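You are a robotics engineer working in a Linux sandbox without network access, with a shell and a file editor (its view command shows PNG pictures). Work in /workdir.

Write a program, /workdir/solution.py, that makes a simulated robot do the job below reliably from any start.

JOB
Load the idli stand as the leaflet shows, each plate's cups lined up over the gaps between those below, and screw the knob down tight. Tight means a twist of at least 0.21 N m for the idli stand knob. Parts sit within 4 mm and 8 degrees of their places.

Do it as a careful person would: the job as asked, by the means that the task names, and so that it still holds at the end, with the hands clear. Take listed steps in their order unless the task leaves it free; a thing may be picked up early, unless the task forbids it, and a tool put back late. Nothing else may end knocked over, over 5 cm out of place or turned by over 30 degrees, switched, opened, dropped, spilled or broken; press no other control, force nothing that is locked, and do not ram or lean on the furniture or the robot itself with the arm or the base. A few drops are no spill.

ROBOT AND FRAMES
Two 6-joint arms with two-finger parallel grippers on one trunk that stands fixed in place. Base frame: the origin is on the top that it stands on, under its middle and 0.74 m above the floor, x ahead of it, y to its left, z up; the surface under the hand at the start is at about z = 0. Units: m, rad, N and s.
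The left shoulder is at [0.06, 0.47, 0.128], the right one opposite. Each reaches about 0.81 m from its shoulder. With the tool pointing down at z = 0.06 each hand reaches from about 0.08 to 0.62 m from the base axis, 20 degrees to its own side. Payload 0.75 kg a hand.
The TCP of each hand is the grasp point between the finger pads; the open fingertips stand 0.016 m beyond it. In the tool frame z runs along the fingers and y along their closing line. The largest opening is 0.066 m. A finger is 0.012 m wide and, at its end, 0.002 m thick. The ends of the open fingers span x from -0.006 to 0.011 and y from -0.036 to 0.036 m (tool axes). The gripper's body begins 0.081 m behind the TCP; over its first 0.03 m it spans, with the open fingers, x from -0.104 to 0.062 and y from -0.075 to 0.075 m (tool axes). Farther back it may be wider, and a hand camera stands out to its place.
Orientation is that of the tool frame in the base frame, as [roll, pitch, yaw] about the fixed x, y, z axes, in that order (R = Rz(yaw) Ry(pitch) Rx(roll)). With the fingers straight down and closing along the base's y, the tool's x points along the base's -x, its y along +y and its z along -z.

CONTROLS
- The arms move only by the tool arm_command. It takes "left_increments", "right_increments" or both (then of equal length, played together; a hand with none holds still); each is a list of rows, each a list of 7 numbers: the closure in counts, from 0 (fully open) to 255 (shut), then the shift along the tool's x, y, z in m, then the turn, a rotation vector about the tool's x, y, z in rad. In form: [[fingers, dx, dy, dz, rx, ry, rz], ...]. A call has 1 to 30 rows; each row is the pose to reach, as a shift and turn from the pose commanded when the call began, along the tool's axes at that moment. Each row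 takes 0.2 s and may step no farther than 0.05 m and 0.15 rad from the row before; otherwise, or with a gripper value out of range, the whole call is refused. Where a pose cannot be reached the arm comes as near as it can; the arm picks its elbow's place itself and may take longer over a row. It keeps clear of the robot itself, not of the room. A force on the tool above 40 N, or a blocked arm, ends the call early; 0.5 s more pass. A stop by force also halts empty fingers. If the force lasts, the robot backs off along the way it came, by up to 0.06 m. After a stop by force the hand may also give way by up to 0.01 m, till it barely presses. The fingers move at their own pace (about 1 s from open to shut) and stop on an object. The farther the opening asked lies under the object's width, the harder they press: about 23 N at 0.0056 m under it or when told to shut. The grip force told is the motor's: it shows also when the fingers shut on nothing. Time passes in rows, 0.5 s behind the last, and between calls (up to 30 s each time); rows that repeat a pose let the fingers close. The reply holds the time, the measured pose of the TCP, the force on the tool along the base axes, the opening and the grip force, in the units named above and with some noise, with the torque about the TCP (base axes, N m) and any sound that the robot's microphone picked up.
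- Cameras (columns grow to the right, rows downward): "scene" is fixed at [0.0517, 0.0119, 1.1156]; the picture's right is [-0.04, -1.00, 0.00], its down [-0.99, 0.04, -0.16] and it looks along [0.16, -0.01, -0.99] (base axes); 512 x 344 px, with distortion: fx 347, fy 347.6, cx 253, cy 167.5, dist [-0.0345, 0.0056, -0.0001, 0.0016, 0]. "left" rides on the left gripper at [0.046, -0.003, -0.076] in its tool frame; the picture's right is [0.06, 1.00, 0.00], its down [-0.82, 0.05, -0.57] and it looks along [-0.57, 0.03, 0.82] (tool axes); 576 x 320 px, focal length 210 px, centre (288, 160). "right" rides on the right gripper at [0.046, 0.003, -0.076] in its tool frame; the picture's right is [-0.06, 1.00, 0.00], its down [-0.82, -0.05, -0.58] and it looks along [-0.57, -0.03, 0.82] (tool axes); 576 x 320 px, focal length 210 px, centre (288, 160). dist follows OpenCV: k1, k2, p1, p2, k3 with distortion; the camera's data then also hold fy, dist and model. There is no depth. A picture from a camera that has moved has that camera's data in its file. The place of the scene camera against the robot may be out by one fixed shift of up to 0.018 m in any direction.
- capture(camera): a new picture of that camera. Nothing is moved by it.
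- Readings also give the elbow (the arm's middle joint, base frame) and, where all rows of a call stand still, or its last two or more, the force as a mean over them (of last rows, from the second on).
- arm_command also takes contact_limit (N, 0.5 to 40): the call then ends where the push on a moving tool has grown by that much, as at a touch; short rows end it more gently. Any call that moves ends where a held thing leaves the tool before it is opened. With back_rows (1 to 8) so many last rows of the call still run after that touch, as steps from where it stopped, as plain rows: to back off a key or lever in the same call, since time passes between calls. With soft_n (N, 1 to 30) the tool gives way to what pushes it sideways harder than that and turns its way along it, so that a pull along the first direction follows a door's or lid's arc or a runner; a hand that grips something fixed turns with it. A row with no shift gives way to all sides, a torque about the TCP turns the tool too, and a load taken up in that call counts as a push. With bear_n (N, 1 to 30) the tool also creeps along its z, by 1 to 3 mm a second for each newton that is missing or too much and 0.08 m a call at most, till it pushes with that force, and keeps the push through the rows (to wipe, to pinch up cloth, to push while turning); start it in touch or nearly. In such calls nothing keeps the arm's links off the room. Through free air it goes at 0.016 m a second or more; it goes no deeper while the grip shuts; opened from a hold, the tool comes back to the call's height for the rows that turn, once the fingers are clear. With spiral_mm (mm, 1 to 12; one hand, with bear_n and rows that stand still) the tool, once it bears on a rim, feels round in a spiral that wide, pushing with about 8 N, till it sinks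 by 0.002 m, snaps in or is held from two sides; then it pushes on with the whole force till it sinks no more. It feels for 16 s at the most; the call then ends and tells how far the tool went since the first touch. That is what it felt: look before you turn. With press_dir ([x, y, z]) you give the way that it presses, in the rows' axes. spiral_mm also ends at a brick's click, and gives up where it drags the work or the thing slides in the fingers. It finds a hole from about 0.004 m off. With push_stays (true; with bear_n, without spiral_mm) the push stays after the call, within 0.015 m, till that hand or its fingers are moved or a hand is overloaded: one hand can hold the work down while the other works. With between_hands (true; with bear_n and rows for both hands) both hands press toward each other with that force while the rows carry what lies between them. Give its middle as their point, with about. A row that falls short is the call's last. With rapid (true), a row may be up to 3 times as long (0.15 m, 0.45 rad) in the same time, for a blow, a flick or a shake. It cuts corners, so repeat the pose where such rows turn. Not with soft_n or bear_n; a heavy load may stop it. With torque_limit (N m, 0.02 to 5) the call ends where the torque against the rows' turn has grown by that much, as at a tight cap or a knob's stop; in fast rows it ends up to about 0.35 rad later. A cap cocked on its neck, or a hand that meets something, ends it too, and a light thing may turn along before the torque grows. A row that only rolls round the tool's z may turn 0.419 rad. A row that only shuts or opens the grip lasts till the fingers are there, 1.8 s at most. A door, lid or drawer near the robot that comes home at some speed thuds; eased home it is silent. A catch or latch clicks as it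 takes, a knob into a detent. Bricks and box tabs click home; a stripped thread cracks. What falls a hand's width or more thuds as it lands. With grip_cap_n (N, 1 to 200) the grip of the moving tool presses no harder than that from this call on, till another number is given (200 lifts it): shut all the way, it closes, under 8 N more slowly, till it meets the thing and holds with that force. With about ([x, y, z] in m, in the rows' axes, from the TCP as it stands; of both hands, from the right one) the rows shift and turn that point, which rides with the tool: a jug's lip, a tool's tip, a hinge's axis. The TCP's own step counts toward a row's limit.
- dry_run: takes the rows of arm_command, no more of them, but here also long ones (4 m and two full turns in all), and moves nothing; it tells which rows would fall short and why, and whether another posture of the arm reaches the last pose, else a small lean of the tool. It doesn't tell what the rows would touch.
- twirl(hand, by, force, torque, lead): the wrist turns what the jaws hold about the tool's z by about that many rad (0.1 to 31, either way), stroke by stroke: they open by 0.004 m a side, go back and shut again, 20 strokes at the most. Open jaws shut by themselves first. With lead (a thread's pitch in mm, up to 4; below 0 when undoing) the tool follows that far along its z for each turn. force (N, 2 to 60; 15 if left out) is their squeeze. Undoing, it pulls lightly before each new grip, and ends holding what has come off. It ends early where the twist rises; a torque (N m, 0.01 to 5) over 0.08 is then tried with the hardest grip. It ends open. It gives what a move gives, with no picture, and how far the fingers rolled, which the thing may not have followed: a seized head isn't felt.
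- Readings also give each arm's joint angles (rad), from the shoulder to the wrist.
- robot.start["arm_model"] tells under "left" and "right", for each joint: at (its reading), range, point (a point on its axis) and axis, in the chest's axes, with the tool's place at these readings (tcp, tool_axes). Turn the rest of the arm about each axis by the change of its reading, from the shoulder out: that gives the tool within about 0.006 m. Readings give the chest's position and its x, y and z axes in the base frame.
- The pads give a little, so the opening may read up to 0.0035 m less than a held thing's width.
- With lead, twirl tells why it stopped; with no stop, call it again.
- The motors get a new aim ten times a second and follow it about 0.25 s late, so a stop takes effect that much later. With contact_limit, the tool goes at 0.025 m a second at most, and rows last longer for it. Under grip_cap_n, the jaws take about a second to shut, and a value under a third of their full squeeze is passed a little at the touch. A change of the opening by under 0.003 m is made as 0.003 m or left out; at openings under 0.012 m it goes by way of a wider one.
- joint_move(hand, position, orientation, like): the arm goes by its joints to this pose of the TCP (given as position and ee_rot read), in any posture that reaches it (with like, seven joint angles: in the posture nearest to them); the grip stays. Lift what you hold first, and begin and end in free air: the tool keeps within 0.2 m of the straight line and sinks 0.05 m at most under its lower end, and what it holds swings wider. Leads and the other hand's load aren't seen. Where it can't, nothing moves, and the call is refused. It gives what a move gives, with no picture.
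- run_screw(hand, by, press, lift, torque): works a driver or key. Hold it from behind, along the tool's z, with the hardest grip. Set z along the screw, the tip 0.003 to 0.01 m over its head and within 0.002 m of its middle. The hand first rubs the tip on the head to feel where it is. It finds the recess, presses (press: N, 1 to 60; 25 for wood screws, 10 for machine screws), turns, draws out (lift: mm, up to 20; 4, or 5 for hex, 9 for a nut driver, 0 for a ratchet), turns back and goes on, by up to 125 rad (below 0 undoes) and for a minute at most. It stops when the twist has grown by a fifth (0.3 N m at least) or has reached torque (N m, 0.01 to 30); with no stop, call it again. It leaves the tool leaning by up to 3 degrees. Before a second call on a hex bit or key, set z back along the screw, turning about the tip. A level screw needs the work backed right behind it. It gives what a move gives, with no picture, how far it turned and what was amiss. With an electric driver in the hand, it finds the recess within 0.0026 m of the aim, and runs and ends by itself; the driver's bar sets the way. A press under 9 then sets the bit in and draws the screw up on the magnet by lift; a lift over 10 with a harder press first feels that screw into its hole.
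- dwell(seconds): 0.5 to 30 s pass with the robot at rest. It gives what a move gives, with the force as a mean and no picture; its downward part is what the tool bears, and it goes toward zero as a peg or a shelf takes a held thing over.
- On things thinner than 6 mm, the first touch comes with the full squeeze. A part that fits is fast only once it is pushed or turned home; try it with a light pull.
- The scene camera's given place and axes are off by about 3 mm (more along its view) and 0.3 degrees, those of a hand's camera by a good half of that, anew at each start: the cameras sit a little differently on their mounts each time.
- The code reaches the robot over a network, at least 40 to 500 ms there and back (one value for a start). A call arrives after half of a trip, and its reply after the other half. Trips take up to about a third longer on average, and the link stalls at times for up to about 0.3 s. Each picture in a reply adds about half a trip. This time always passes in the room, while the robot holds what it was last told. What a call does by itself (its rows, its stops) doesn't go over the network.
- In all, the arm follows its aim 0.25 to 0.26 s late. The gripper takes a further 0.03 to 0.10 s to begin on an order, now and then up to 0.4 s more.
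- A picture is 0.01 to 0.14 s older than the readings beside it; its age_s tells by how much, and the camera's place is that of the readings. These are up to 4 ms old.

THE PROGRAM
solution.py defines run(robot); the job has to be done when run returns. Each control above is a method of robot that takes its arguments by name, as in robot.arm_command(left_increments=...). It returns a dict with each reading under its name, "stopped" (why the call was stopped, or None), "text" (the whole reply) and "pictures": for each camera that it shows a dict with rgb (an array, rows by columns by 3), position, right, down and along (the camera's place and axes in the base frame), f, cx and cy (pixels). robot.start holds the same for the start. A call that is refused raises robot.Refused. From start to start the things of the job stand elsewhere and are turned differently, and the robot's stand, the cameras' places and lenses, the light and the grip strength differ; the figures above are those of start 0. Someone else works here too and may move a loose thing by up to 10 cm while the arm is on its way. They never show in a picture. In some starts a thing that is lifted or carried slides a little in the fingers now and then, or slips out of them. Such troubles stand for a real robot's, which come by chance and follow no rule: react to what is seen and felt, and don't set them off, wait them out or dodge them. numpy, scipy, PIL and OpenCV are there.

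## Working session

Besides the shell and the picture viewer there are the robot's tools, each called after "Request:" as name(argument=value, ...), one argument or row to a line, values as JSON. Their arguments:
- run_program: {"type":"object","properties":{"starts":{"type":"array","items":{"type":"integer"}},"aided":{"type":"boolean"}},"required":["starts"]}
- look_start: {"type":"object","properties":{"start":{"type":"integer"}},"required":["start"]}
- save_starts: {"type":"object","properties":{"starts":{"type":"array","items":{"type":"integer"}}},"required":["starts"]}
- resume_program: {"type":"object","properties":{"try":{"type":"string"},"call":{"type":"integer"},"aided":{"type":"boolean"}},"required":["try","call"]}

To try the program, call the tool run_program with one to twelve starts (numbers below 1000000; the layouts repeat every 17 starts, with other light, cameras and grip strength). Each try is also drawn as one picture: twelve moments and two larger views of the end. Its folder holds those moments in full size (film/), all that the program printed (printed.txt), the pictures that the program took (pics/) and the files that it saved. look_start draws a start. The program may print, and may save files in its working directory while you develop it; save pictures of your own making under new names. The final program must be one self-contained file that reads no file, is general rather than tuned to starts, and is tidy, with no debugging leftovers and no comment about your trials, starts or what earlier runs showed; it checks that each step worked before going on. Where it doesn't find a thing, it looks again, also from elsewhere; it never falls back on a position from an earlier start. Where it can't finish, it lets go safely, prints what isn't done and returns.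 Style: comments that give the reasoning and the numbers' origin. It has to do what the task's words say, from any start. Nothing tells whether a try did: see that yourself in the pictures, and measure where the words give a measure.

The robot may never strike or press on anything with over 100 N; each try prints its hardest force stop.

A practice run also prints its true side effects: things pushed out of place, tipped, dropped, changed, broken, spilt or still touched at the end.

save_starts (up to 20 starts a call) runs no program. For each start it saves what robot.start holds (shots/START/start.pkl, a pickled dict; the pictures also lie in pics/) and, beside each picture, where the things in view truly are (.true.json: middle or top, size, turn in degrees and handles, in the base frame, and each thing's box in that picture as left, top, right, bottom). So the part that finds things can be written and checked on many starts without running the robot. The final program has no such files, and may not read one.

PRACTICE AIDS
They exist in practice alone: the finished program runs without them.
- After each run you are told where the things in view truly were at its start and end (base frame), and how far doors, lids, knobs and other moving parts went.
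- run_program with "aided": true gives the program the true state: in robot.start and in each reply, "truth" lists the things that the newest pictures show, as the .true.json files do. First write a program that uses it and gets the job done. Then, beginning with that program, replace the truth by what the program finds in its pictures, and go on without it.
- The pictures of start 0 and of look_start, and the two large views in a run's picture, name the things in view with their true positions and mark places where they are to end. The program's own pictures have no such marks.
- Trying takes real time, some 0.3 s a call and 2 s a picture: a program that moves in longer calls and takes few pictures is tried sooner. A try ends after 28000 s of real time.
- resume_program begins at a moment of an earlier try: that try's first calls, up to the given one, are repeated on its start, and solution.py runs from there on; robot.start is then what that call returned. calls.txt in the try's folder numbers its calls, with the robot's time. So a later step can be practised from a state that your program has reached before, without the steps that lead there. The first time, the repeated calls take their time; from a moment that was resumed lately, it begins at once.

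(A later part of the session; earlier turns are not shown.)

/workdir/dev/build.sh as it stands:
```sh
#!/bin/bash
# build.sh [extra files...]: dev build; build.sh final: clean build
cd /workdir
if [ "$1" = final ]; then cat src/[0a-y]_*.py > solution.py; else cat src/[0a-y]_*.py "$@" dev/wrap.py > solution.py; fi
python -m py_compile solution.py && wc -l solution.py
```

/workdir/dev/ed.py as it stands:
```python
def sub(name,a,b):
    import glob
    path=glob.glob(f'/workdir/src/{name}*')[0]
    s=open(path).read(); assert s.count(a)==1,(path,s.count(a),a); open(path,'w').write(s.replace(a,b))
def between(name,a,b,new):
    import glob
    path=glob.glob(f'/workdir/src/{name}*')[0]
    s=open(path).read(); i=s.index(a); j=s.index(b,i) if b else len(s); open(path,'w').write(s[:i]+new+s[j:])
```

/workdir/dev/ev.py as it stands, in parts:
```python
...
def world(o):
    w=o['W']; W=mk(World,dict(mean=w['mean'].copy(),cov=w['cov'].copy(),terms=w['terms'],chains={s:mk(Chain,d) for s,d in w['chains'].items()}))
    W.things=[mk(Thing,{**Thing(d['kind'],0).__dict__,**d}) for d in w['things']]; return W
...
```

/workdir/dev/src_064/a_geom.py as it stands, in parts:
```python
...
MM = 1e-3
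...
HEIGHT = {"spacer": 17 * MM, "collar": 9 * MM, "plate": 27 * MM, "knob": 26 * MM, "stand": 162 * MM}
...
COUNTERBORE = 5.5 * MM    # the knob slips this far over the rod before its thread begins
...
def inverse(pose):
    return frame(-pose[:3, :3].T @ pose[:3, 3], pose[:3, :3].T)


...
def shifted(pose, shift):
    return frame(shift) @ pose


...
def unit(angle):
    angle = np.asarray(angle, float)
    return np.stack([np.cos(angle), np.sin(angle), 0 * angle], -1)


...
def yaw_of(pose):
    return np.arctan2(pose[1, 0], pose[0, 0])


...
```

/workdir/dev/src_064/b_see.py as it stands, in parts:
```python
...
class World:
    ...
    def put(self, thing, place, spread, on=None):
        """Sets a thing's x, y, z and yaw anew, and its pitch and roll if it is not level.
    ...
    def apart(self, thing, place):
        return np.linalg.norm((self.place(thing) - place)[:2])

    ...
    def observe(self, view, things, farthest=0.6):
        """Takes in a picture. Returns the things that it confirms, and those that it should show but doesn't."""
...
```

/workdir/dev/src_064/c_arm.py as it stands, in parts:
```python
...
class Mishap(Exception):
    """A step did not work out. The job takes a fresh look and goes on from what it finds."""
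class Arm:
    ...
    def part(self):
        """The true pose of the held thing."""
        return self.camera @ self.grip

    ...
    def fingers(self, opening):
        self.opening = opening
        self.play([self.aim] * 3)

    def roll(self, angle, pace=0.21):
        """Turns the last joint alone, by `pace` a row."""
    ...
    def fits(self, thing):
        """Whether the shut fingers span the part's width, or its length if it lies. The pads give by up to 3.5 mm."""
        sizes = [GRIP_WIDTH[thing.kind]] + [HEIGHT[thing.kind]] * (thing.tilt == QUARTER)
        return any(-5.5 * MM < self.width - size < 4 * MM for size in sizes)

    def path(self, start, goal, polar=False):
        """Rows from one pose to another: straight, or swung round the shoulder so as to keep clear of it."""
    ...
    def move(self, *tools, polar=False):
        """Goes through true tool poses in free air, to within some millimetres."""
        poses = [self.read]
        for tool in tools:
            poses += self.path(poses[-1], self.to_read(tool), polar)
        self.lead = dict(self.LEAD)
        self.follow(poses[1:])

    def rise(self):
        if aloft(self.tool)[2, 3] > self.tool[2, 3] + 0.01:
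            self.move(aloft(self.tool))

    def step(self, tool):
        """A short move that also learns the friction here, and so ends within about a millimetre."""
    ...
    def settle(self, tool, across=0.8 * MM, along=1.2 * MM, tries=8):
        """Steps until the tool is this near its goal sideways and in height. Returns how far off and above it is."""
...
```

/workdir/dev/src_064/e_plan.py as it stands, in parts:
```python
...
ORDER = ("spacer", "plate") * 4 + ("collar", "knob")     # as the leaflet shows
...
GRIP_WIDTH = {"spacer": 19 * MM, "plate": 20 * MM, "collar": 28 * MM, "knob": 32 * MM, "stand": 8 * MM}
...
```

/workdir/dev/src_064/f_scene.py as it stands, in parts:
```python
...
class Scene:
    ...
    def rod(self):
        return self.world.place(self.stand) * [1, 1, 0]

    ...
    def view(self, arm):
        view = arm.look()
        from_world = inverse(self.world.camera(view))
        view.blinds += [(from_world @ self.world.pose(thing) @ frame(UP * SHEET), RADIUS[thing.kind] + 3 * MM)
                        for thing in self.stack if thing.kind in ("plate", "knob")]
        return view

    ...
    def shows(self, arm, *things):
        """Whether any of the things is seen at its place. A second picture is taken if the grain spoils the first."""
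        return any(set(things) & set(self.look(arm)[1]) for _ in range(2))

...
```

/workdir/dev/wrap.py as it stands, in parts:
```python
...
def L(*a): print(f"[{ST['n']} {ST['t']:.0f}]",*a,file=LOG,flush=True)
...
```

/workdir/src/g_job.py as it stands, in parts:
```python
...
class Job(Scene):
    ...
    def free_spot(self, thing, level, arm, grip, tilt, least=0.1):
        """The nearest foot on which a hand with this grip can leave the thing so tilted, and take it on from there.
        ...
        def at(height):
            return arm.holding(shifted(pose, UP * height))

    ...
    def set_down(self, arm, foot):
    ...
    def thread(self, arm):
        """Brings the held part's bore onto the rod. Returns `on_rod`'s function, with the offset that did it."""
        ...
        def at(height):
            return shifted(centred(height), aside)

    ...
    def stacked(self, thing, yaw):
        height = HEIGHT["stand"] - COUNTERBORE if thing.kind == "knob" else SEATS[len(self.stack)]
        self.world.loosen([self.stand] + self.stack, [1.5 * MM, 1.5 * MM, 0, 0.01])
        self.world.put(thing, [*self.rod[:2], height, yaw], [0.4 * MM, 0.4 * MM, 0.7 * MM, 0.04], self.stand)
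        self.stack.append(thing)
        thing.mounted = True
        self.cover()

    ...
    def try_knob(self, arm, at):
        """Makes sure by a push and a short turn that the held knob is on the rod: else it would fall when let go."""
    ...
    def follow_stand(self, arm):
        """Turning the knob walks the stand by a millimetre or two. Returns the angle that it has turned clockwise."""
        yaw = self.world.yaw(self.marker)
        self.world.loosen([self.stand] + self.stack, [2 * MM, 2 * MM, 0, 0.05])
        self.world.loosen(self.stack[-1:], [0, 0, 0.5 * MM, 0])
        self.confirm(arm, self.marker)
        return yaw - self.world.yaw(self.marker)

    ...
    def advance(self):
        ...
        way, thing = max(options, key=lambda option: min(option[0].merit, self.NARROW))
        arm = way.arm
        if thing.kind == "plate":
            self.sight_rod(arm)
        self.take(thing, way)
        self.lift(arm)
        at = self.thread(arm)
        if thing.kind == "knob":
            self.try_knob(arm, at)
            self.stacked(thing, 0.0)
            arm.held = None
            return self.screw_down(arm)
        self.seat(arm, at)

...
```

Request:
run_program(
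  starts=[304,305,306,307,308,309,310,311,312,313,314,315],
  aided=true,
)

```text
start 304: the program ran to its end; ended at 2429 s after 1106 calls; force stops 3, the hardest at 40 N; side effects: none; picture: runs/064_start304/film.png
truly, at the start (base frame, m): idli stand middle [0.312, -0.001, 0.081], turned -95.0 degrees; plate spacer middle [0.21, -0.113, 0.009], turned -107.0 degrees; filled idli plate middle [0.405, 0.192, 0.014], turned -88.0 degrees; plate spacer middle [0.075, -0.107, 0.009], turned -106.0 degrees; filled idli plate middle [0.398, -0.222, 0.014], turned -92.0 degrees; plate spacer middle [0.274, 0.097, 0.009], turned -67.0 degrees; filled idli plate middle [0.23, 0.3, 0.014], turned -38.0 degrees; plate spacer middle [0.227, -0.297, 0.009], turned 179.0 degrees; filled idli plate middle [0.257, -0.45, 0.014], turned 104.0 degrees; locking collar middle [0.463, 0.055, 0.005], turned 8.0 degrees; idli stand knob middle [0.206, 0.036, 0.013], turned -111.0 degrees; idli stand leaflet middle [0.612, 0.009, 0.133], turned -90.0 degrees
truly, at the end (base frame, m): idli stand middle [0.297, -0.037, 0.081], turned -96.0 degrees; filled idli plate middle [0.297, -0.037, 0.063], turned -44.0 degrees; filled idli plate middle [0.297, -0.037, 0.031], turned -179.0 degrees; filled idli plate middle [0.297, -0.037, 0.094], turned -89.0 degrees; filled idli plate middle [0.297, -0.037, 0.126], turned 46.0 degrees; locking collar middle [0.297, -0.037, 0.144], turned 2.0 degrees; idli stand knob middle [0.297, -0.037, 0.169], turned -39.0 degrees
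Trying again: the knob has not gone onto the rod.
Trying again: the right arm stopped: stopped in row 4 (right hand): the force on the tool passed its limit at 40 N (the readings are from after the stop); the commanded pose is now the measured one.
Trying again: the right arm stopped: stopped in row 4 (right hand): the force on the tool passed its limit at 40 N (the readings are from after the stop); the commanded pose is now the measured one.
Trying again: the right arm stopped: stopped in row 4 (right hand): the force on the tool passed its limit at 40 N (the readings are from after the stop); the commanded pose is now the measured one.
Trying again: no knob was found.
Trying again: no knob was found.
Trying again: no knob was found.
Trying again: no knob was found.
Trying again: no knob was found.
Trying again: no knob was found.
Trying again: no knob was found.
Trying again: no knob was found.
Not done: 1 knob not on the stand; the knob is not screwed tight.
calls 1106 t 2429.2 level 9 tight False

start 305: the program ran to its end; ended at 1117 s after 786 calls; force stops 0; side effects: none; picture: runs/064_start305/film.png
truly, at the start (base frame, m): idli stand middle [0.322, -0.003, 0.081], turned -99.0 degrees; plate spacer middle [0.242, 0.121, 0.009], turned 31.0 degrees; filled idli plate middle [0.4, 0.189, 0.014], turned -87.0 degrees; plate spacer middle [0.2, 0.18, 0.009], turned 110.0 degrees; filled idli plate middle [0.382, -0.206, 0.014], turned -106.0 degrees; plate spacer middle [0.445, -0.053, 0.009], turned 11.0 degrees; filled idli plate middle [0.22, 0.333, 0.014], turned -67.0 degrees; plate spacer middle [0.183, 0.092, 0.009], turned -110.0 degrees; filled idli plate middle [0.173, -0.296, 0.014], turned -98.0 degrees; locking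 collar middle [0.154, -0.057, 0.005], turned 0.0 degrees; idli stand knob middle [0.205, -0.143, 0.013], turned -94.0 degrees; idli stand leaflet middle [0.609, -0.01, 0.133], turned -90.0 degrees
truly, at the end (base frame, m): idli stand middle [0.308, 0.034, 0.081], turned -102.0 degrees; filled idli plate middle [0.307, 0.034, 0.03], turned -2.0 degrees; filled idli plate middle [0.308, 0.034, 0.062], turned -47.0 degrees; filled idli plate middle [0.308, 0.034, 0.094], turned -2.0 degrees; filled idli plate middle [0.308, 0.034, 0.126], turned 133.0 degrees; locking collar middle [0.308, 0.034, 0.144], turned -49.0 degrees; idli stand knob middle [0.308, 0.034, 0.162], turned -24.0 degrees
The stand is loaded and the knob is tight.
calls 786 t 1117.2 level 10 tight True

start 306: the program ran to its end; ended at 1103 s after 704 calls; force stops 0; side effects: none; picture: runs/064_start306/film.png
truly, at the start (base frame, m): idli stand middle [0.309, 0.042, 0.081], turned -92.0 degrees; plate spacer middle [0.467, 0.034, 0.009], turned 110.0 degrees; filled idli plate middle [0.359, 0.229, 0.014], turned -92.0 degrees; plate spacer middle [0.161, 0.188, 0.009], turned 74.0 degrees; filled idli plate middle [0.379, -0.136, 0.014], turned -8.0 degrees; plate spacer middle [0.237, 0.14, 0.009], turned 112.0 degrees; filled idli plate middle [0.363, 0.477, 0.014], turned -77.0 degrees; plate spacer middle [0.22, -0.12, 0.009], turned -22.0 degrees; filled idli plate middle [0.149, -0.296, 0.014], turned 160.0 degrees; locking collar middle [0.41, 0.097, 0.005], turned 117.0 degrees; idli stand knob middle [0.142, 0.049, 0.013], turned -66.0 degrees; idli stand leaflet middle [0.61, 0.047, 0.133], turned -91.0 degrees
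truly, at the end (base frame, m): idli stand middle [0.308, 0.041, 0.081], turned -95.0 degrees; filled idli plate middle [0.309, 0.04, 0.062], turned -140.0 degrees; filled idli plate middle [0.308, 0.04, 0.03], turned 86.0 degrees; filled idli plate middle [0.309, 0.041, 0.126], turned -140.0 degrees; filled idli plate middle [0.309, 0.041, 0.094], turned -4.0 degrees; locking collar middle [0.308, 0.04, 0.144], turned -178.0 degrees; idli stand knob middle [0.308, 0.041, 0.162], turned 88.0 degrees
The stand is loaded and the knob is tight.
calls 704 t 1102.6 level 10 tight True

start 307: the program ran to its end; ended at 1067 s after 759 calls; force stops 0; side effects: none; picture: runs/064_start307/film.png
truly, at the start (base frame, m): idli stand middle [0.3, -0.008, 0.081], turned 86.0 degrees; plate spacer middle [0.083, 0.046, 0.009], turned 63.0 degrees; filled idli plate middle [0.4, 0.175, 0.014], turned -82.0 degrees; plate spacer middle [0.42, 0.051, 0.009], turned -44.0 degrees; filled idli plate middle [0.391, -0.19, 0.014], turned -95.0 degrees; plate spacer middle [0.184, 0.069, 0.009], turned 136.0 degrees; filled idli plate middle [0.329, 0.359, 0.014], turned -64.0 degrees; plate spacer middle [0.249, -0.183, 0.009], turned -116.0 degrees; filled idli plate middle [0.322, -0.392, 0.014], turned -92.0 degrees; locking collar middle [0.251, 0.168, 0.005], turned 126.0 degrees; idli stand knob middle [0.197, -0.009, 0.013], turned -118.0 degrees; idli stand leaflet middle [0.615, 0.086, 0.133], turned -91.0 degrees
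truly, at the end (base frame, m): idli stand middle [0.302, -0.033, 0.081], turned 81.0 degrees; filled idli plate middle [0.301, -0.033, 0.062], turned -49.0 degrees; filled idli plate middle [0.301, -0.034, 0.03], turned 176.0 degrees; filled idli plate middle [0.301, -0.033, 0.126], turned -48.0 degrees; filled idli plate middle [0.302, -0.032, 0.094], turned -3.0 degrees; locking collar middle [0.301, -0.033, 0.144], turned 132.0 degrees; idli stand knob middle [0.302, -0.033, 0.162], turned -44.0 degrees
The stand is loaded and the knob is tight.
calls 759 t 1066.8 level 10 tight True

start 308: the program ran to its end; ended at 1476 s after 813 calls; force stops 0; side effects: none; picture: runs/064_start308/film.png
truly, at the start (base frame, m): idli stand middle [0.31, -0.01, 0.081], turned -90.0 degrees; plate spacer middle [0.199, 0.023, 0.009], turned 95.0 degrees; filled idli plate middle [0.381, 0.185, 0.014], turned -105.0 degrees; plate spacer middle [0.265, -0.096, 0.009], turned 121.0 degrees; filled idli plate middle [0.37, -0.219, 0.014], turned -99.0 degrees; plate spacer middle [0.113, 0.024, 0.009], turned 18.0 degrees; filled idli plate middle [0.267, 0.433, 0.014], turned 161.0 degrees; plate spacer middle [0.208, -0.189, 0.009], turned 169.0 degrees; filled idli plate middle [0.292, -0.442, 0.014], turned 8.0 degrees; locking collar middle [0.221, 0.086, 0.005], turned 85.0 degrees; idli stand knob middle [0.174, -0.052, 0.013], turned -86.0 degrees; idli stand leaflet middle [0.609, -0.01, 0.133], turned -90.0 degrees
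truly, at the end (base frame, m): idli stand middle [0.314, 0.033, 0.081], turned -95.0 degrees; filled idli plate middle [0.314, 0.033, 0.03], turned -3.0 degrees; filled idli plate middle [0.313, 0.033, 0.062], turned -138.0 degrees; filled idli plate middle [0.313, 0.033, 0.094], turned -3.0 degrees; filled idli plate middle [0.313, 0.032, 0.126], turned 132.0 degrees; locking collar middle [0.313, 0.032, 0.144], turned 47.0 degrees; idli stand knob middle [0.314, 0.033, 0.162], turned -108.0 degrees
The stand is loaded and the knob is tight.
calls 813 t 1475.3 level 10 tight True

start 309: the program ran to its end; ended at 1085 s after 750 calls; force stops 0; side effects: none; picture: runs/064_start309/film.png
truly, at the start (base frame, m): idli stand middle [0.26, -0.068, 0.081], turned -90.0 degrees; filled idli plate middle [0.353, 0.103, 0.014], turned -93.0 degrees; plate spacer middle [0.081, -0.009, 0.009], turned 179.0 degrees; filled idli plate middle [0.349, -0.269, 0.014], turned -97.0 degrees; plate spacer middle [0.133, -0.021, 0.009], turned 76.0 degrees; filled idli plate middle [0.3, 0.324, 0.014], turned -58.0 degrees; plate spacer middle [0.093, -0.222, 0.009], turned 91.0 degrees; filled idli plate middle [0.271, -0.512, 0.014], turned -11.0 degrees; locking collar middle [0.108, -0.125, 0.005], turned 11.0 degrees; idli stand knob middle [0.214, -0.224, 0.013], turned -79.0 degrees; idli stand leaflet middle [0.568, -0.072, 0.133], turned -90.0 degrees
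truly, at the end (base frame, m): idli stand middle [0.259, -0.068, 0.081], turned -91.0 degrees; filled idli plate middle [0.259, -0.068, 0.03], turned -180.0 degrees; filled idli plate middle [0.26, -0.068, 0.062], turned -45.0 degrees; filled idli plate middle [0.259, -0.068, 0.094], turned 180.0 degrees; filled idli plate middle [0.258, -0.068, 0.126], turned 135.0 degrees; locking collar middle [0.258, -0.069, 0.144], turned 25.0 degrees; idli stand knob middle [0.259, -0.068, 0.162], turned 31.0 degrees
Trying again: the spacer is not where it was seen.
The stand is loaded and the knob is tight.
calls 750 t 1084.6 level 10 tight True

start 310: the program ran to its end; ended at 1062 s after 795 calls; force stops 0; side effects: none; picture: runs/064_start310/film.png
truly, at the start (base frame, m): idli stand middle [0.337, 0.048, 0.081], turned -83.0 degrees; plate spacer middle [0.279, 0.143, 0.009], turned -172.0 degrees; filled idli plate middle [0.409, 0.222, 0.014], turned -85.0 degrees; plate spacer middle [0.167, 0.067, 0.009], turned -154.0 degrees; filled idli plate middle [0.393, -0.159, 0.014], turned -96.0 degrees; plate spacer middle [0.209, -0.07, 0.009], turned -58.0 degrees; filled idli plate middle [0.334, 0.438, 0.014], turned 91.0 degrees; plate spacer middle [0.116, 0.014, 0.009], turned -19.0 degrees; filled idli plate middle [0.31, -0.397, 0.014], turned 100.0 degrees; locking collar middle [0.12, 0.109, 0.005], turned -17.0 degrees; idli stand knob middle [0.175, -0.011, 0.013], turned -71.0 degrees; idli stand leaflet middle [0.616, 0.034, 0.133], turned -91.0 degrees
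truly, at the end (base frame, m): idli stand middle [0.337, 0.051, 0.081], turned -84.0 degrees; filled idli plate middle [0.337, 0.05, 0.03], turned -2.0 degrees; filled idli plate middle [0.336, 0.051, 0.062], turned -137.0 degrees; filled idli plate middle [0.337, 0.051, 0.094], turned 88.0 degrees; filled idli plate middle [0.336, 0.051, 0.126], turned -136.0 degrees; locking collar middle [0.336, 0.051, 0.144], turned 49.0 degrees; idli stand knob middle [0.337, 0.051, 0.162], turned -34.0 degrees
The stand is loaded and the knob is tight.
calls 795 t 1062.4 level 10 tight True

start 311: the program ran to its end; ended at 1171 s after 777 calls; force stops 0; side effects: none; picture: runs/064_start311/film.png
truly, at the start (base frame, m): idli stand middle [0.248, 0.034, 0.081], turned -93.0 degrees; plate spacer middle [0.37, 0.045, 0.009], turned -161.0 degrees; filled idli plate middle [0.358, 0.271, 0.014], turned -98.0 degrees; plate spacer middle [0.144, 0.05, 0.009], turned -139.0 degrees; filled idli plate middle [0.34, -0.154, 0.014], turned -104.0 degrees; plate spacer middle [0.405, 0.12, 0.009], turned -44.0 degrees; filled idli plate middle [0.189, 0.308, 0.014], turned -95.0 degrees; plate spacer middle [0.109, -0.25, 0.009], turned 115.0 degrees; filled idli plate middle [0.235, -0.321, 0.014], turned -93.0 degrees; locking collar middle [0.122, 0.156, 0.005], turned -118.0 degrees; idli stand knob middle [0.141, -0.018, 0.013], turned -73.0 degrees; idli stand leaflet middle [0.568, 0.016, 0.133], turned -89.0 degrees
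truly, at the end (base frame, m): idli stand middle [0.244, 0.032, 0.081], turned -96.0 degrees; filled idli plate middle [0.245, 0.032, 0.062], turned -51.0 degrees; filled idli plate middle [0.244, 0.032, 0.03], turned -5.0 degrees; filled idli plate middle [0.244, 0.031, 0.094], turned -6.0 degrees; filled idli plate middle [0.244, 0.031, 0.126], turned 38.0 degrees; locking collar middle [0.244, 0.031, 0.144], turned 117.0 degrees; idli stand knob middle [0.244, 0.032, 0.162], turned -99.0 degrees
Trying again: the spacer is not where it was seen.
The stand is loaded and the knob is tight.
calls 777 t 1171.3 level 10 tight True

start 312: the program ran to its end; ended at 1328 s after 777 calls; force stops 0; side effects: none; picture: runs/064_start312/film.png
truly, at the start (base frame, m): idli stand middle [0.307, -0.005, 0.081], turned 171.0 degrees; plate spacer middle [0.466, 0.03, 0.009], turned -60.0 degrees; filled idli plate middle [0.411, 0.192, 0.014], turned -83.0 degrees; plate spacer middle [0.184, -0.21, 0.009], turned -168.0 degrees; filled idli plate middle [0.384, -0.192, 0.014], turned -105.0 degrees; plate spacer middle [0.171, 0.01, 0.009], turned -74.0 degrees; filled idli plate middle [0.332, 0.413, 0.014], turned 10.0 degrees; plate spacer middle [0.162, -0.254, 0.009], turned 143.0 degrees; filled idli plate middle [0.27, -0.437, 0.014], turned 116.0 degrees; locking collar middle [0.191, -0.094, 0.005], turned 34.0 degrees; idli stand knob middle [0.142, -0.04, 0.013], turned 97.0 degrees; idli stand leaflet middle [0.616, -0.022, 0.133], turned -90.0 degrees
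truly, at the end (base frame, m): idli stand middle [0.289, -0.021, 0.081], turned 168.0 degrees; filled idli plate middle [0.289, -0.021, 0.062], turned -48.0 degrees; filled idli plate middle [0.289, -0.022, 0.03], turned -91.0 degrees; filled idli plate middle [0.29, -0.021, 0.126], turned 42.0 degrees; filled idli plate middle [0.29, -0.022, 0.094], turned -93.0 degrees; locking collar middle [0.29, -0.021, 0.144], turned 61.0 degrees; idli stand knob middle [0.289, -0.021, 0.162], turned 100.0 degrees
Trying again: the knob is not where it was seen.
The stand is loaded and the knob is tight.
calls 777 t 1327.7 level 10 tight True

start 313: the program ran to its end; ended at 1500 s after 901 calls; force stops 0; side effects: none; picture: runs/064_start313/film.png
truly, at the start (base frame, m): idli stand middle [0.323, -0.01, 0.081], turned -99.0 degrees; filled idli plate middle [0.389, 0.173, 0.014], turned -84.0 degrees; plate spacer middle [0.081, -0.015, 0.009], turned 176.0 degrees; filled idli plate middle [0.4, -0.195, 0.014], turned -104.0 degrees; plate spacer middle [0.104, -0.063, 0.009], turned 119.0 degrees; filled idli plate middle [0.404, 0.402, 0.014], turned -171.0 degrees; plate spacer middle [0.234, -0.231, 0.009], turned 120.0 degrees; filled idli plate middle [0.341, -0.434, 0.014], turned 48.0 degrees; locking collar middle [0.453, -0.024, 0.005], turned -80.0 degrees; idli stand knob middle [0.157, -0.029, 0.013], turned -121.0 degrees; idli stand leaflet middle [0.615, -0.016, 0.133], turned -91.0 degrees
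truly, at the end (base frame, m): idli stand middle [0.302, -0.032, 0.081], turned -108.0 degrees; filled idli plate middle [0.303, -0.032, 0.062], turned -52.0 degrees; filled idli plate middle [0.303, -0.033, 0.03], turned -95.0 degrees; filled idli plate middle [0.303, -0.032, 0.126], turned 127.0 degrees; filled idli plate middle [0.303, -0.033, 0.094], turned -98.0 degrees; locking collar middle [0.303, -0.033, 0.144], turned 30.0 degrees; idli stand knob middle [0.302, -0.032, 0.162], turned 105.0 degrees
Trying again: the right arm stopped: stopped in row 24 (right hand): the held thing left the tool; the commanded pose is now the measured one.
Trying again: the stand is not where it was seen.
The stand is loaded and the knob is tight.
calls 901 t 1500.2 level 10 tight True

start 314: the program ran to its end; ended at 1235 s after 747 calls; force stops 0; side effects: none; picture: runs/064_start314/film.png
truly, at the start (base frame, m): idli stand middle [0.335, -0.05, 0.081], turned -91.0 degrees; plate spacer middle [0.197, -0.165, 0.009], turned -97.0 degrees; filled idli plate middle [0.39, 0.15, 0.014], turned -80.0 degrees; plate spacer middle [0.455, -0.032, 0.009], turned -20.0 degrees; filled idli plate middle [0.396, -0.237, 0.014], turned -98.0 degrees; plate spacer middle [0.246, -0.143, 0.009], turned -159.0 degrees; filled idli plate middle [0.189, 0.305, 0.014], turned -87.0 degrees; plate spacer middle [0.212, -0.264, 0.009], turned -17.0 degrees; filled idli plate middle [0.267, -0.425, 0.014], turned -87.0 degrees; locking collar middle [0.11, -0.048, 0.005], turned -137.0 degrees; idli stand knob middle [0.22, -0.022, 0.013], turned -28.0 degrees; idli stand leaflet middle [0.609, -0.06, 0.133], turned -90.0 degrees
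truly, at the end (base frame, m): idli stand middle [0.332, -0.052, 0.081], turned -92.0 degrees; filled idli plate middle [0.331, -0.052, 0.062], turned -137.0 degrees; filled idli plate middle [0.331, -0.052, 0.03], turned 179.0 degrees; filled idli plate middle [0.331, -0.052, 0.126], turned 42.0 degrees; filled idli plate middle [0.332, -0.052, 0.094], turned 177.0 degrees; locking collar middle [0.331, -0.052, 0.144], turned 161.0 degrees; idli stand knob middle [0.332, -0.052, 0.162], turned -86.0 degrees
The stand is loaded and the knob is tight.
calls 747 t 1234.9 level 10 tight True

start 315: the program ran to its end; ended at 1320 s after 816 calls; force stops 0; side effects: none; picture: runs/064_start315/film.png
truly, at the start (base frame, m): idli stand middle [0.37, 0.023, 0.081], turned -165.0 degrees; plate spacer middle [0.087, 0.125, 0.009], turned 164.0 degrees; filled idli plate middle [0.4, 0.225, 0.014], turned -82.0 degrees; plate spacer middle [0.193, 0.061, 0.009], turned 72.0 degrees; filled idli plate middle [0.34, -0.17, 0.014], turned 163.0 degrees; plate spacer middle [0.237, 0.11, 0.009], turned 142.0 degrees; filled idli plate middle [0.253, 0.405, 0.014], turned -64.0 degrees; plate spacer middle [0.194, -0.066, 0.009], turned 87.0 degrees; filled idli plate middle [0.366, -0.413, 0.014], turned 64.0 degrees; locking collar middle [0.241, 0.064, 0.005], turned 160.0 degrees; idli stand knob middle [0.192, 0.001, 0.013], turned -96.0 degrees; idli stand leaflet middle [0.609, 0.033, 0.133], turned -89.0 degrees
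truly, at the end (base frame, m): idli stand middle [0.353, 0.057, 0.081], turned -165.0 degrees; filled idli plate middle [0.352, 0.058, 0.03], turned -1.0 degrees; filled idli plate middle [0.353, 0.058, 0.062], turned -137.0 degrees; filled idli plate middle [0.353, 0.058, 0.094], turned -2.0 degrees; filled idli plate middle [0.353, 0.057, 0.126], turned 43.0 degrees; locking collar middle [0.352, 0.058, 0.144], turned 87.0 degrees; idli stand knob middle [0.353, 0.057, 0.162], turned -61.0 degrees
Trying again: the right arm stopped: stopped in row 10 (right hand): the held thing left the tool; the commanded pose is now the measured one.
The stand is loaded and the knob is tight.
calls 816 t 1319.9 level 10 tight True
```

```bash
cd /workdir; f=runs/064_start304/trace.txt; n=$(grep -n "THREAD 9" $f | head -1 | cut -d: -f1); m=$(grep -n "SURVEY 9" $f | head -1 | cut -d: -f1); sed -n "$((n-3)),$((m))p" $f | grep -v "STATE\|TRUTH\| look " | cut -c1-215 | sed 's/ \+/ /g'
```

```text
[603 1092] grip knob d [ 0.48 -1.48 0.25] [0. 0. 0.] support 1.00 n 37 in tool [-1.48 0.11 21.43] axis [-0. -0. -1.] w 29.2 tilt 0.2 <knob [0.126, -0.119] z0.03 y17.0 t0>
[604 1096] move r [ 120.6 -118.92 210. ] miss [-0.34 0.03 1.81] q [ 1.42 0.2 1.44 -0.09 1.51 -0.05] <knob [0.126, -0.119] z0.189 y17.0 t0>
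[604 1096] THREAD 9
[605 1099] move r [ 253.87 -126.7 210. ] miss [-0.81 1.65 -1.94] q [ 1.08 0.33 1.28 -0.08 1.54 -0.12] <knob [0.258, -0.126] z0.185 y2.0 t0>
[606 1099] grip knob d [-0.11 0.12 -0.03] [-0. 0. -0.] support 1.00 n 37 in tool [-1.3 0.09 21.52] axis [-0. -0. -1.] w 29.2 tilt 0.2 <knob [0.258, -0.126] z0.185 y2.0 t0>
[607 1099] watch l dtool [-0.01 -0.03 -0.02] seen pl*88(0.9) missed 
[608 1102] move r [295.59 -24.6 210. ] miss [ 1.64 -0.19 -1.15] q [ 1.1 0.78 0.59 -0.08 1.79 -0.1 ] <knob [0.303, -0.026] z0.187 y2.0 t1>
[609 1104] step r z 197.5 miss [ 1.01 1.19 -6.03] [-0.26 0.37 -0.08] F [12.9 25.5 7.7] w 29.2 <knob [0.303, -0.025] z0.169 y2.0 t1>
[610 1104] grip knob d [ 0.11 -0.02 0.02] [-0. 0. 0.] support 1.00 n 38 in tool [-1.37 0.17 21.51] axis [-0. -0. -1.] w 29.2 tilt 0.5 <knob [0.303, -0.025] z0.169 y2.0 t1>
[611 1106] step r z 192.5 miss [ 0.81 1.06 -2.26] [-0.26 0.39 -0.11] F [12.6 24.7 7.6] w 29.2 <knob [0.302, -0.025] z0.168 y2.0 t1>
[612 1107] step r z 188.5 miss [ 0.17 1.68 -0.96] [-0.1 0.32 -0.06] F [11.8 24.5 7.4] w 29.2 <knob [0.301, -0.024] z0.165 y2.0 t0>
[613 1107] grip knob d [-0.02 0.12 0.04] [-0. -0. 0.] support 1.00 n 38 in tool [-1.27 0.23 21.45] axis [-0. -0. -1.] w 29.2 tilt 0.3 <knob [0.301, -0.024] z0.165 y2.0 t0>
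[614 1109] step r z 186.4 miss [-1.17 -0.07 -0.82] [-0.15 0.36 -0.05] F [12.8 24.2 7.1] w 29.2 <knob [0.3, -0.026] z0.164 y2.0 t0>
[615 1110] step r z 186.4 miss [-1.59 0.23 -0.82] [0.26 0.13 0.01] F [ 6.3 11.7 0. ] w 29.2 <knob [0.3, -0.025] z0.164 y2.0 t1>
[616 1112] step r z 186.4 miss [-0.99 -0.06 -1.73] [ 0.09 0.2 -0.15] F [ -9.3 -17.4 -6.4] w 29.2 <knob [0.3, -0.026] z0.162 y2.0 t0>
[617 1113] step r z 186.4 miss [-0.77 0.23 -0.92] [ 0.01 0.29 -0.12] F [ -5.9 -10.3 -3.1] w 29.2 <knob [0.301, -0.025] z0.163 y2.0 t0>
[618 1114] step r z 186.4 miss [-0.55 0.62 -0.02] [-0.02 0.24 -0.22] F [ -6.4 -10.5 -2.8] w 29.2 <knob [0.301, -0.025] z0.164 y2.0 t0>
[619 1116] step r z 186.4 miss [-1.48 -1.07 -0.14] [-0.28 0.35 -0.21] F [11.6 23.8 5.6] w 29.2 <knob [0.3, -0.027] z0.164 y2.0 t1>
[620 1117] step r z 186.4 miss [-0.48 0.33 -0.83] [ 0.39 0.01 -0.17] F [12.3 24.9 6.9] w 29.2 <knob [0.301, -0.025] z0.163 y2.0 t1>
[621 1119] step r z 183.4 miss [-0.04 -1.2 -3.48] [-0.14 0.24 -0.31] F [-1.7 -3.7 2. ] w 29.2 <knob [0.301, -0.027] z0.157 y1.0 t0>
[622 1120] step r z 181.4 miss [ 0.07 -0.61 -2.92] [-0.45 0.24 -0.29] F [-10.7 -25.4 -9.4] w 29.2 <knob [0.301, -0.027] z0.156 y1.0 t0>
[623 1122] step r z 178.9 miss [-0.64 -0.32 -0.53] [-0.47 0.19 -0.12] F [10.7 17.1 3.1] w 29.2 <knob [0.301, -0.026] z0.156 y1.0 t0>
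[624 1123] step r z 174.9 miss [-0.77 -0.71 3.57] [ 0.15 -0.13 -0.15] F [12.1 23.7 7.3] w 29.2 <knob [0.301, -0.027] z0.156 y1.0 t1>
[625 1124] step r z 174.9 miss [-0.47 -0.81 3.47] [ 0.26 -0.17 -0.17] F [ 0.2 -1.1 9.3] w 29.2 <knob [0.301, -0.027] z0.156 y1.0 t1>
[626 1126] step r z 174.9 miss [-0.27 -0.31 3.38] [ 0.36 -0.21 -0.23] F [ 1.5 2.7 15.7] w 29.2 <knob [0.301, -0.026] z0.156 y1.0 t0>
[626 1126] before press 7.0 above 0.4 <knob [0.301, -0.026] z0.156 y1.0 t0>
[627 1127] press 7.0 above -5.8 <knob [0.301, -0.026] z0.156 y0.0 t0>
[628 1129] roll 0.80 None [295.7 -24.1 167.4] [-1.8 -3. 10.9] T 0.07 w 0.0266 q5 0.703 aim 0.706 st [0.301, -0.027] y-96 | pl 0.017 y180 | pl 0.049 y-45 | pl 0.081 y-90 | pl 0.113 y46 | co 0.14 y0 | kn 0.156 y-46
[628 1129] before press -7.0 above -10.5 <knob [0.301, -0.027] z0.156 y-46.0 t0>
[629 1130] press -7.0 above -10.5 <knob [0.301, -0.027] z0.156 y-46.0 t0>
[629 1130] MISHAP the knob has not gone onto the rod
[629 1130] RECOVER
[630 1131] fingers l 0.066 w 65.9 f 0.1
[631 1133] TEXT arm_command ['stopped in row 4 (right hand): the force on the tool passed its limit at 40 N (the readings are from after the stop); the commanded pose is now the measured one']
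[632 1134] MISHAP the right arm stopped: stopped in row 4 (right hand): the force on the tool passed its limit at 40 N (the readings are from after the stop); the commanded pose is now the measured one
[632 1134] RECOVER
[633 1135] fingers l 0.066 w 65.9 f 0.0
[634 1136] TEXT arm_command ['stopped in row 4 (right hand): the force on the tool passed its limit at 40 N (the readings are from after the stop); the commanded pose is now the measured one']
[635 1138] MISHAP the right arm stopped: stopped in row 4 (right hand): the force on the tool passed its limit at 40 N (the readings are from after the stop); the commanded pose is now the measured one
[635 1138] RECOVER
[636 1139] fingers l 0.066 w 65.9 f 0.1
[637 1140] TEXT arm_command ['stopped in row 4 (right hand): the force on the tool passed its limit at 40 N (the readings are from after the stop); the commanded pose is now the measured one']
[638 1141] MISHAP the right arm stopped: stopped in row 4 (right hand): the force on the tool passed its limit at 40 N (the readings are from after the stop); the commanded pose is now the measured one
[638 1141] RECOVER
[639 1143] fingers l 0.066 w 65.9 f 0.0
[640 1144] fingers r 0.040 w 40.3 f 0.0
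[641 1146] move r [294.63 -28.06 210. ] miss [ 7.42 10.69 -5.84] q [ 1.1 1.09 0.04 -0.08 2.15 0.7 ] 
[641 1146] SURVEY 9
```

```bash
cd /workdir; for d in runs/05[6-9]_* runs/06[0-4]_*; do grep -h "before press -7.0 above" $d/trace.txt 2>/dev/null | head -1 | awk '{printf "%s ", $7}'; done | tr ' ' '\n' | sort -n | tr '\n' ' '; echo; for d in runs/05[6-9]_* runs/06[0-4]_*; do grep -h "before press 7.0 above" $d/trace.txt 2>/dev/null | head -1 | awk '{printf "%s ", $7}'; done | tr ' ' '\n' | sort -n | tr '\n' ' '; echo; grep -h "fingers r 0.000" runs/064_start304/trace.txt | tail -2;  grep -h "fingers . 0.000" runs/064_start3*/trace.txt | awk '{print $NF}' | sort -n | sed -n '1p;20p;60p;120p;$p' | tr '\n' ' '; grep -h "MISHAP" runs/05[6-9]_*/trace.txt runs/06[034]_*/trace.txt | sed 's/.*MISHAP//; s/row [0-9]*//; s/left/X/g; s/right/X/g' | cut -c1-90 | sort | uniq -c | sort -rn
```

```text
-10.5 -9.3 -8.6 -5.3 -4.4 -4.3 -3.5 -3.0 -2.7 -2.6 -2.2 -2.2 -2.1 -2.1 -2.0 -2.0 -1.9 -1.6 -1.6 -1.6 -1.4 -1.4 -1.2 -1.2 -1.2 -1.2 -1.1 -1.1 -1.1 -1.0 -0.9 -0.9 -0.9 -0.7 -0.7 -0.7 -0.6 -0.6 -0.5 -0.5 -0.5 -0.4 -0.4 -0.4 -0.3 -0.1 -0.0 -0.0 0.0 0.1 0.1 0.1 0.2 0.3 0.5 
-2.0 -2.0 -1.7 -1.7 -1.4 -1.3 -1.2 -1.0 -1.0 -0.8 -0.8 -0.7 -0.6 -0.6 -0.6 -0.6 -0.6 -0.6 -0.5 -0.5 -0.5 -0.5 -0.4 -0.4 -0.3 -0.3 -0.2 -0.2 -0.2 -0.1 -0.1 -0.1 -0.0 0.0 0.0 0.1 0.1 0.1 0.1 0.1 0.3 0.3 0.3 0.3 0.3 0.3 0.4 0.4 0.4 0.4 0.5 0.6 0.6 0.8 0.8 
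[504 932]  fingers r 0.000 w 19.2 f 22.0
[600 1089]  fingers r 0.000 w 29.2 f 22.0
19.2 20.2 29.7 32.8 33.8      21  the stand was not found again
     12  the stand is not where it was seen
     12  the X arm stopped: stopped in  (X hand): the held thing X the tool; the commanded pose is
      8  no knob was found
      7  the plate is not where it was seen
      6  the spacer is not where it was seen
      3  the X arm stopped: stopped in  (X hand): the force on the tool passed its limit at 40 N (
      2  the knob is not where it was seen
      1  the plate did not go down the rod
      1  the knob has not gone onto the rod
      1  the fingers did not get round the stand
```

```bash
cd /workdir; for d in runs/05[6-9]_* runs/06[0-4]_*; do v=$(grep -h "before press -7.0 above" $d/trace.txt 2>/dev/null | head -1 | awk '{print $7}'); if [ -n "$v" ] && python -c "exit(0 if $v<-8 and '304' not in '$d' else 1)"; then echo $d $v; grep -A16 "SCREW" $d/trace.txt | grep -v STATE | cut -c1-175 | sed 's/ \+/ /g; s/st \[.*| co/co/' | head -15; grep STROKE $d/trace.txt | cut -c1-70 | tail -3; fi; done
```

```text
runs/060_start283 -8.6
[607 1165] SCREW
[608 1166] press 7.0 
[609 1168] roll 0.40 None [313.5 -68.7 168.4] [-1.9 -6.4 11.5] T 0.12 w 0.0264 q5 1.161 aim 1.175 st [0.313, -0.068] y-88 | pl 0.017 y-180 | pl 0.049 y-44 | pl 0.081 y-179 | 
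[610 1169] press -7.0 
[611 1171] fingers r 0.050 w 50.4 f 0.1
[612 1171] look r dtool [-0. 0. -0.01] seen pl*66 kn*100(0.9) missed 
[612 1171] STROKE twist 0.031 knob [312.95 -68.39 157.18] yaw -45.1
[614 1176] roll -3.14 None [310.7 -67. 166. ] [-2.1 -1.8 1.5] T -0.03 w 0.0504 q5 -1.963 aim -1.967 st [0.313, -0.068] y-88 | pl 0.017 y-180 | pl 0.049 y-44 | pl 0.081 y-17
[615 1176] look r dtool [0.02 0.02 0.01] seen pl*70 kn*100 missed 
[616 1178] step r z 182.5 miss [0.82 1.07 7.23] [ 0.33 -0.2 -0.18] F [-0.9 2.6 -7. ] w 50.4 
[617 1179] step r z 179.5 miss [0.42 0.52 2.16] [ 0.43 -0.33 -0.16] F [10.1 19.3 5.6] w 50.4 
[618 1181] step r z 179.5 miss [ 1.04 0.87 -5.38] [-0.37 0.2 -0.21] F [-1.9 -1. 2.9] w 50.4 
[619 1182] step r z 179.5 miss [ 0.41 0.05 -0.4 ] [ 0.07 -0.04 -0.17] F [ 9.4 16.2 2.7] w 50.4 
[620 1184] fingers r 0.000 w 29.1 f 25.3
[621 1186] press 7.0 
[750 1395] STROKE twist 0.062 knob [311.67 -68.69 151.59] yaw -44.0
[776 1437] STROKE twist 0.080 knob [311.3  -68.69 150.32] yaw -44.2
[804 1478] STROKE twist 0.269 knob [311.71 -68.67 149.26] yaw -46.2
runs/063_start297 -9.3
[796 1648] SCREW
[797 1649] press 7.0 
[798 1650] roll 0.40 None [336.3 -45.2 169.1] [ 4.5 8.2 16.2] T 0.07 w 0.0269 q5 1.286 aim 1.295 st [0.338, -0.048] y-91 | pl 0.017 y-179 | pl 0.049 y-134 | pl 0.081 y1 | pl
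[799 1652] roll 0.40 None [336.5 -44.7 169. ] [-4.2 -5.3 4.9] T 0.05 w 0.0269 q5 1.684 aim 1.695 st [0.337, -0.048] y-91 | pl 0.017 y-179 | pl 0.049 y-134 | pl 0.081 y1 | pl
[800 1654] roll 0.40 None [337.2 -44.3 168.7] [-1.2 -0.7 6.7] T 0.06 w 0.0269 q5 2.08 aim 2.095 st [0.337, -0.048] y-91 | pl 0.017 y-179 | pl 0.049 y-134 | pl 0.081 y1 | pl 
[801 1656] roll 0.31 None [337.7 -44.2 168.5] [-0.4 1.7 10.1] T 0.09 w 0.0266 q5 2.389 aim 2.400 st [0.337, -0.049] y-91 | pl 0.017 y-179 | pl 0.049 y-134 | pl 0.081 y1 | pl
[802 1657] press -7.0 
[803 1659] fingers r 0.050 w 49.7 f 0.0
[804 1659] look r dtool [ 0.01 0. -0. ] seen pl*66 kn*100 missed 
[804 1659] STROKE twist 0.039 knob [337.92 -45.86 156.16] yaw -42.7
[806 1665] roll -4.71 None [337.6 -48.1 165.3] [2.9 4.6 2.9] T -0.04 w 0.0497 q5 -2.316 aim -2.312 st [0.337, -0.049] y-91 | pl 0.017 y-179 | pl 0.049 y-134 | pl 0.081 y1 | p
[807 1665] look r dtool [ 0. -0.01 -0.01] seen pl*78 kn*98 missed 
[808 1668] step r z 181.7 miss [ 1.58 -1.02 2.72] [-0.27 -0.35 -0.09] F [ 9.1 13.7 1.8] w 49.7 
[809 1669] step r z 178.7 miss [ 0.01 -0.98 -0.76] [ 0.18 0.07 -0.05] F [14.6 22.2 6.4] w 49.7 
[810 1671] step r z 178.7 miss [-0.78 -1.1 -5.38] [-0.58 0.52 -0.05] F [-11.7 -18.4 -7.1] w 49.7 
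[955 1918] STROKE twist 0.059 knob [336.69 -48.22 150.58] yaw -43.7
[978 1958] STROKE twist 0.040 knob [337.18 -47.73 149.68] yaw -43.8
[1008 2003] STROKE twist 0.247 knob [336.78 -47.6  148.8 ] yaw -46.4
```

```bash
cd /workdir; cat > /tmp/e5.py <<'EOF'
import sys; sys.path.insert(0,'/workdir/dev')
from ed import sub, between
between('g_job','        # A knob that has met the rod\'s tip off centre swings','    def follow_stand(','''        # A knob that has met the rod's tip off centre swings between the pads and lets the hand down by 2 cm.
        # But weak fingers slide up to a centimetre down a knob that rests on its thread. A look tells which it is.
        if sunk > 5 * MM:
            self.world.put(knob, [*self.rod[:2], bottom], [0.4 * MM, 0.4 * MM, 0.7 * MM], self.stand)
            if not self.world.observe(self.view(arm), [knob])[0]:
                knob.mounted = False
                arm.roll(-1.2)     # in case the thread has caught after all
                raise Mishap("the knob has not gone onto the rod")

''')
sub('g_job','''        bottom = HEIGHT["stand"] - COUNTERBORE
''','''        knob, bottom = arm.held, HEIGHT["stand"] - COUNTERBORE
''')
sub('g_job','''            if thing and thing.mounted:
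                self.stacked(thing, yaw_of(arm.part))
            elif thing and thing is not self.stand and arm.fits(thing):
                arm.rise()
                level = ORDER.index(thing.kind, len(self.stack))
                foot = self.free_spot(thing, level, arm, inverse(arm.tool) @ arm.part, thing.tilt)
                self.set_down(arm, self.world.foot(thing) if foot is None else foot)
''','''            if thing and thing is not self.stand:
                # What is lost right over the rod has most likely gone down it. `check_top` will tell.
                if thing.mounted or not arm.fits(thing) and self.world.apart(self.stand, arm.part[:3, 3]) < 3 * MM:
                    self.stacked(thing, yaw_of(arm.part))
                elif arm.fits(thing):
                    arm.rise()
                    level = ORDER.index(thing.kind, len(self.stack))
                    foot = self.free_spot(thing, level, arm, inverse(arm.tool) @ arm.part, thing.tilt)
                    self.set_down(arm, self.world.foot(thing) if foot is None else foot)
''')
EOF
python /tmp/e5.py; grep -n "def try_knob" -A24 src/g_job.py; grep -n "def stacked" -A32 src/g_job.py
```

```text
445:    def try_knob(self, arm, at):
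446-        """Makes sure by a push and a short turn that the held knob is on the rod: else it would fall when let go."""
447-        knob, bottom = arm.held, HEIGHT["stand"] - COUNTERBORE
448-        # One camera tells a held part's height only to 3 mm, so the hand goes on by that much unless it is stopped.
449-        self.sink(arm, [at(bottom - 3 * MM)])
450-        arm.press(self.PRESS)
451-        arm.roll(0.8)
452-        sunk = bottom - arm.part[2, 3]
453-        arm.press(-self.PRESS)
454-        # A knob that has met the rod's tip off centre swings between the pads and lets the hand down by 2 cm.
455-        # But weak fingers slide up to a centimetre down a knob that rests on its thread. A look tells which it is.
456-        if sunk > 5 * MM:
457-            self.world.put(knob, [*self.rod[:2], bottom], [0.4 * MM, 0.4 * MM, 0.7 * MM], self.stand)
458-            if not self.world.observe(self.view(arm), [knob])[0]:
459-                knob.mounted = False
460-                arm.roll(-1.2)     # in case the thread has caught after all
461-                raise Mishap("the knob has not gone onto the rod")
462-
463-    def follow_stand(self, arm):
464-        """Turning the knob walks the stand by a millimetre or two. Returns the angle that it has turned clockwise."""
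465-        yaw = self.world.yaw(self.marker)
466-        self.world.loosen([self.stand] + self.stack, [2 * MM, 2 * MM, 0, 0.05])
467-        self.world.loosen(self.stack[-1:], [0, 0, 0.5 * MM, 0])
468-        self.confirm(arm, self.marker)
469-        return yaw - self.world.yaw(self.marker)
398:    def stacked(self, thing, yaw):
399-        height = HEIGHT["stand"] - COUNTERBORE if thing.kind == "knob" else SEATS[len(self.stack)]
400-        self.world.loosen([self.stand] + self.stack, [1.5 * MM, 1.5 * MM, 0, 0.01])
401-        self.world.put(thing, [*self.rod[:2], height, yaw], [0.4 * MM, 0.4 * MM, 0.7 * MM, 0.04], self.stand)
402-        self.stack.append(thing)
403-        thing.mounted = True
404-        self.cover()
405-
406-    def cover(self):
407-        """Notes how far up the top part hides the things below it."""
408-        *below, top = [self.stand] + self.stack
409-        top.covered = 0.0
410-        for thing in below:
411-            thing.covered = self.world.place(top)[2] + HEIGHT[top.kind]
412-
413-    def check_top(self):
414-        """After a mishap at the rod: looks whether the last part is on it. If not, it has to be found again."""
415-        thing = self.stack[-1]
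416-        way = self.best_way(thing, self.world.pose(thing), self.room())
417-        self.hover(thing, way)
418-        if not self.shows(way.arm, thing):
419-            self.stack.pop()
420-            self.cover()
421-            self.surveyed = False
422-        self.checked = len(self.stack)
423-        way.arm.rise()
424-
425-    def turn_plate(self, angle):
426-        """Turns the top plate on the rod by its hub."""
427-        plate, world = self.marker, self.world
428-        way = self.best_way(plate, world.foot(plate), self.room())
429-        self.close_on(plate, way)
430-        way.arm.settle(upright(self.rod, angle) @ frame(-self.rod) @ way.arm.tool, tries=3)
```

```bash
cd /workdir; cat > /tmp/e6.py <<'EOF'
import sys; sys.path.insert(0,'/workdir/dev')
from ed import sub, between
between('g_job','        # A knob that has met the rod\'s tip off centre swings','    def follow_stand(','''        self.stacked(knob, 0.0)
        arm.held = None
        # A knob that has met the rod's tip off centre swings between the pads and lets the hand down by 2 cm.
        # But weak fingers slide up to a centimetre down a knob that rests on its thread. A look tells which it is.
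        if sunk > 5 * MM and not self.shows(arm, knob):
            arm.held = self.unstack()
            arm.roll(-1.2)     # in case the thread has caught after all
            raise Mishap("the knob has not gone onto the rod")

''')
sub('g_job','''            self.try_knob(arm, at)
            self.stacked(thing, 0.0)
            arm.held = None
''','''            self.try_knob(arm, at)
''')
sub('g_job','''    def cover(self):''','''    def unstack(self):
        thing = self.stack.pop()
        thing.mounted = False
        self.cover()
        return thing

    def cover(self):''')
sub('g_job','''            self.stack.pop()
            self.cover()
            self.surveyed = False''','''            self.unstack()
            self.surveyed = False''')
EOF
python /tmp/e6.py; cat > dev/x16.py <<'EOF'


# probe: loses a part right over the rod; makes the knob slide or miss
def _hash(job):
    st=job.arms[0].robot.start; return np.random.default_rng(int(abs(sum(st['left_position'])+sum(st['right_position']))*1e4+abs(st['left_ee_rot'][1])*1e5))
_cil=Job.check_in_line
def _check(job,arm):
    _cil(job,arm); level=_hash(job).integers(10)
    if len(job.stack)==level and not arm.held.mounted and not ST.get('dropped'):
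        ST['dropped']=True; print('DROP level',level); L('DROP',level)
        arm.fingers(GRIP_WIDTH[arm.held.kind]+0.012); raise Mishap('dropped by the probe')
Job.check_in_line=_check
_tk=Job.try_knob
def _try(job,arm,at):
    if ST.get('tried'): return _tk(job,arm,at)
    ST['tried']=True; rng=_hash(job); rng.integers(10); mode=rng.integers(3); print('KNOB mode',mode); L('KNOB mode',mode)
    if mode==0:
        job.PRESS=16.0
        try: return _tk(job,arm,at)
        finally: del job.PRESS
    off=unit(rng.uniform(0,6.3))*(3.5,6)[mode-1]*MM; bottom=HEIGHT['stand']-COUNTERBORE
    arm.move(at(bottom+16*MM)); arm.settle(shifted(at(bottom+9*MM),off)); arm.step(shifted(at(bottom+4*MM),off))
    return _tk(job,arm,lambda h: shifted(at(h),off))
Job.try_knob=_try
EOF
dev/build.sh dev/x16.py
```

```text
2049 solution.py
```

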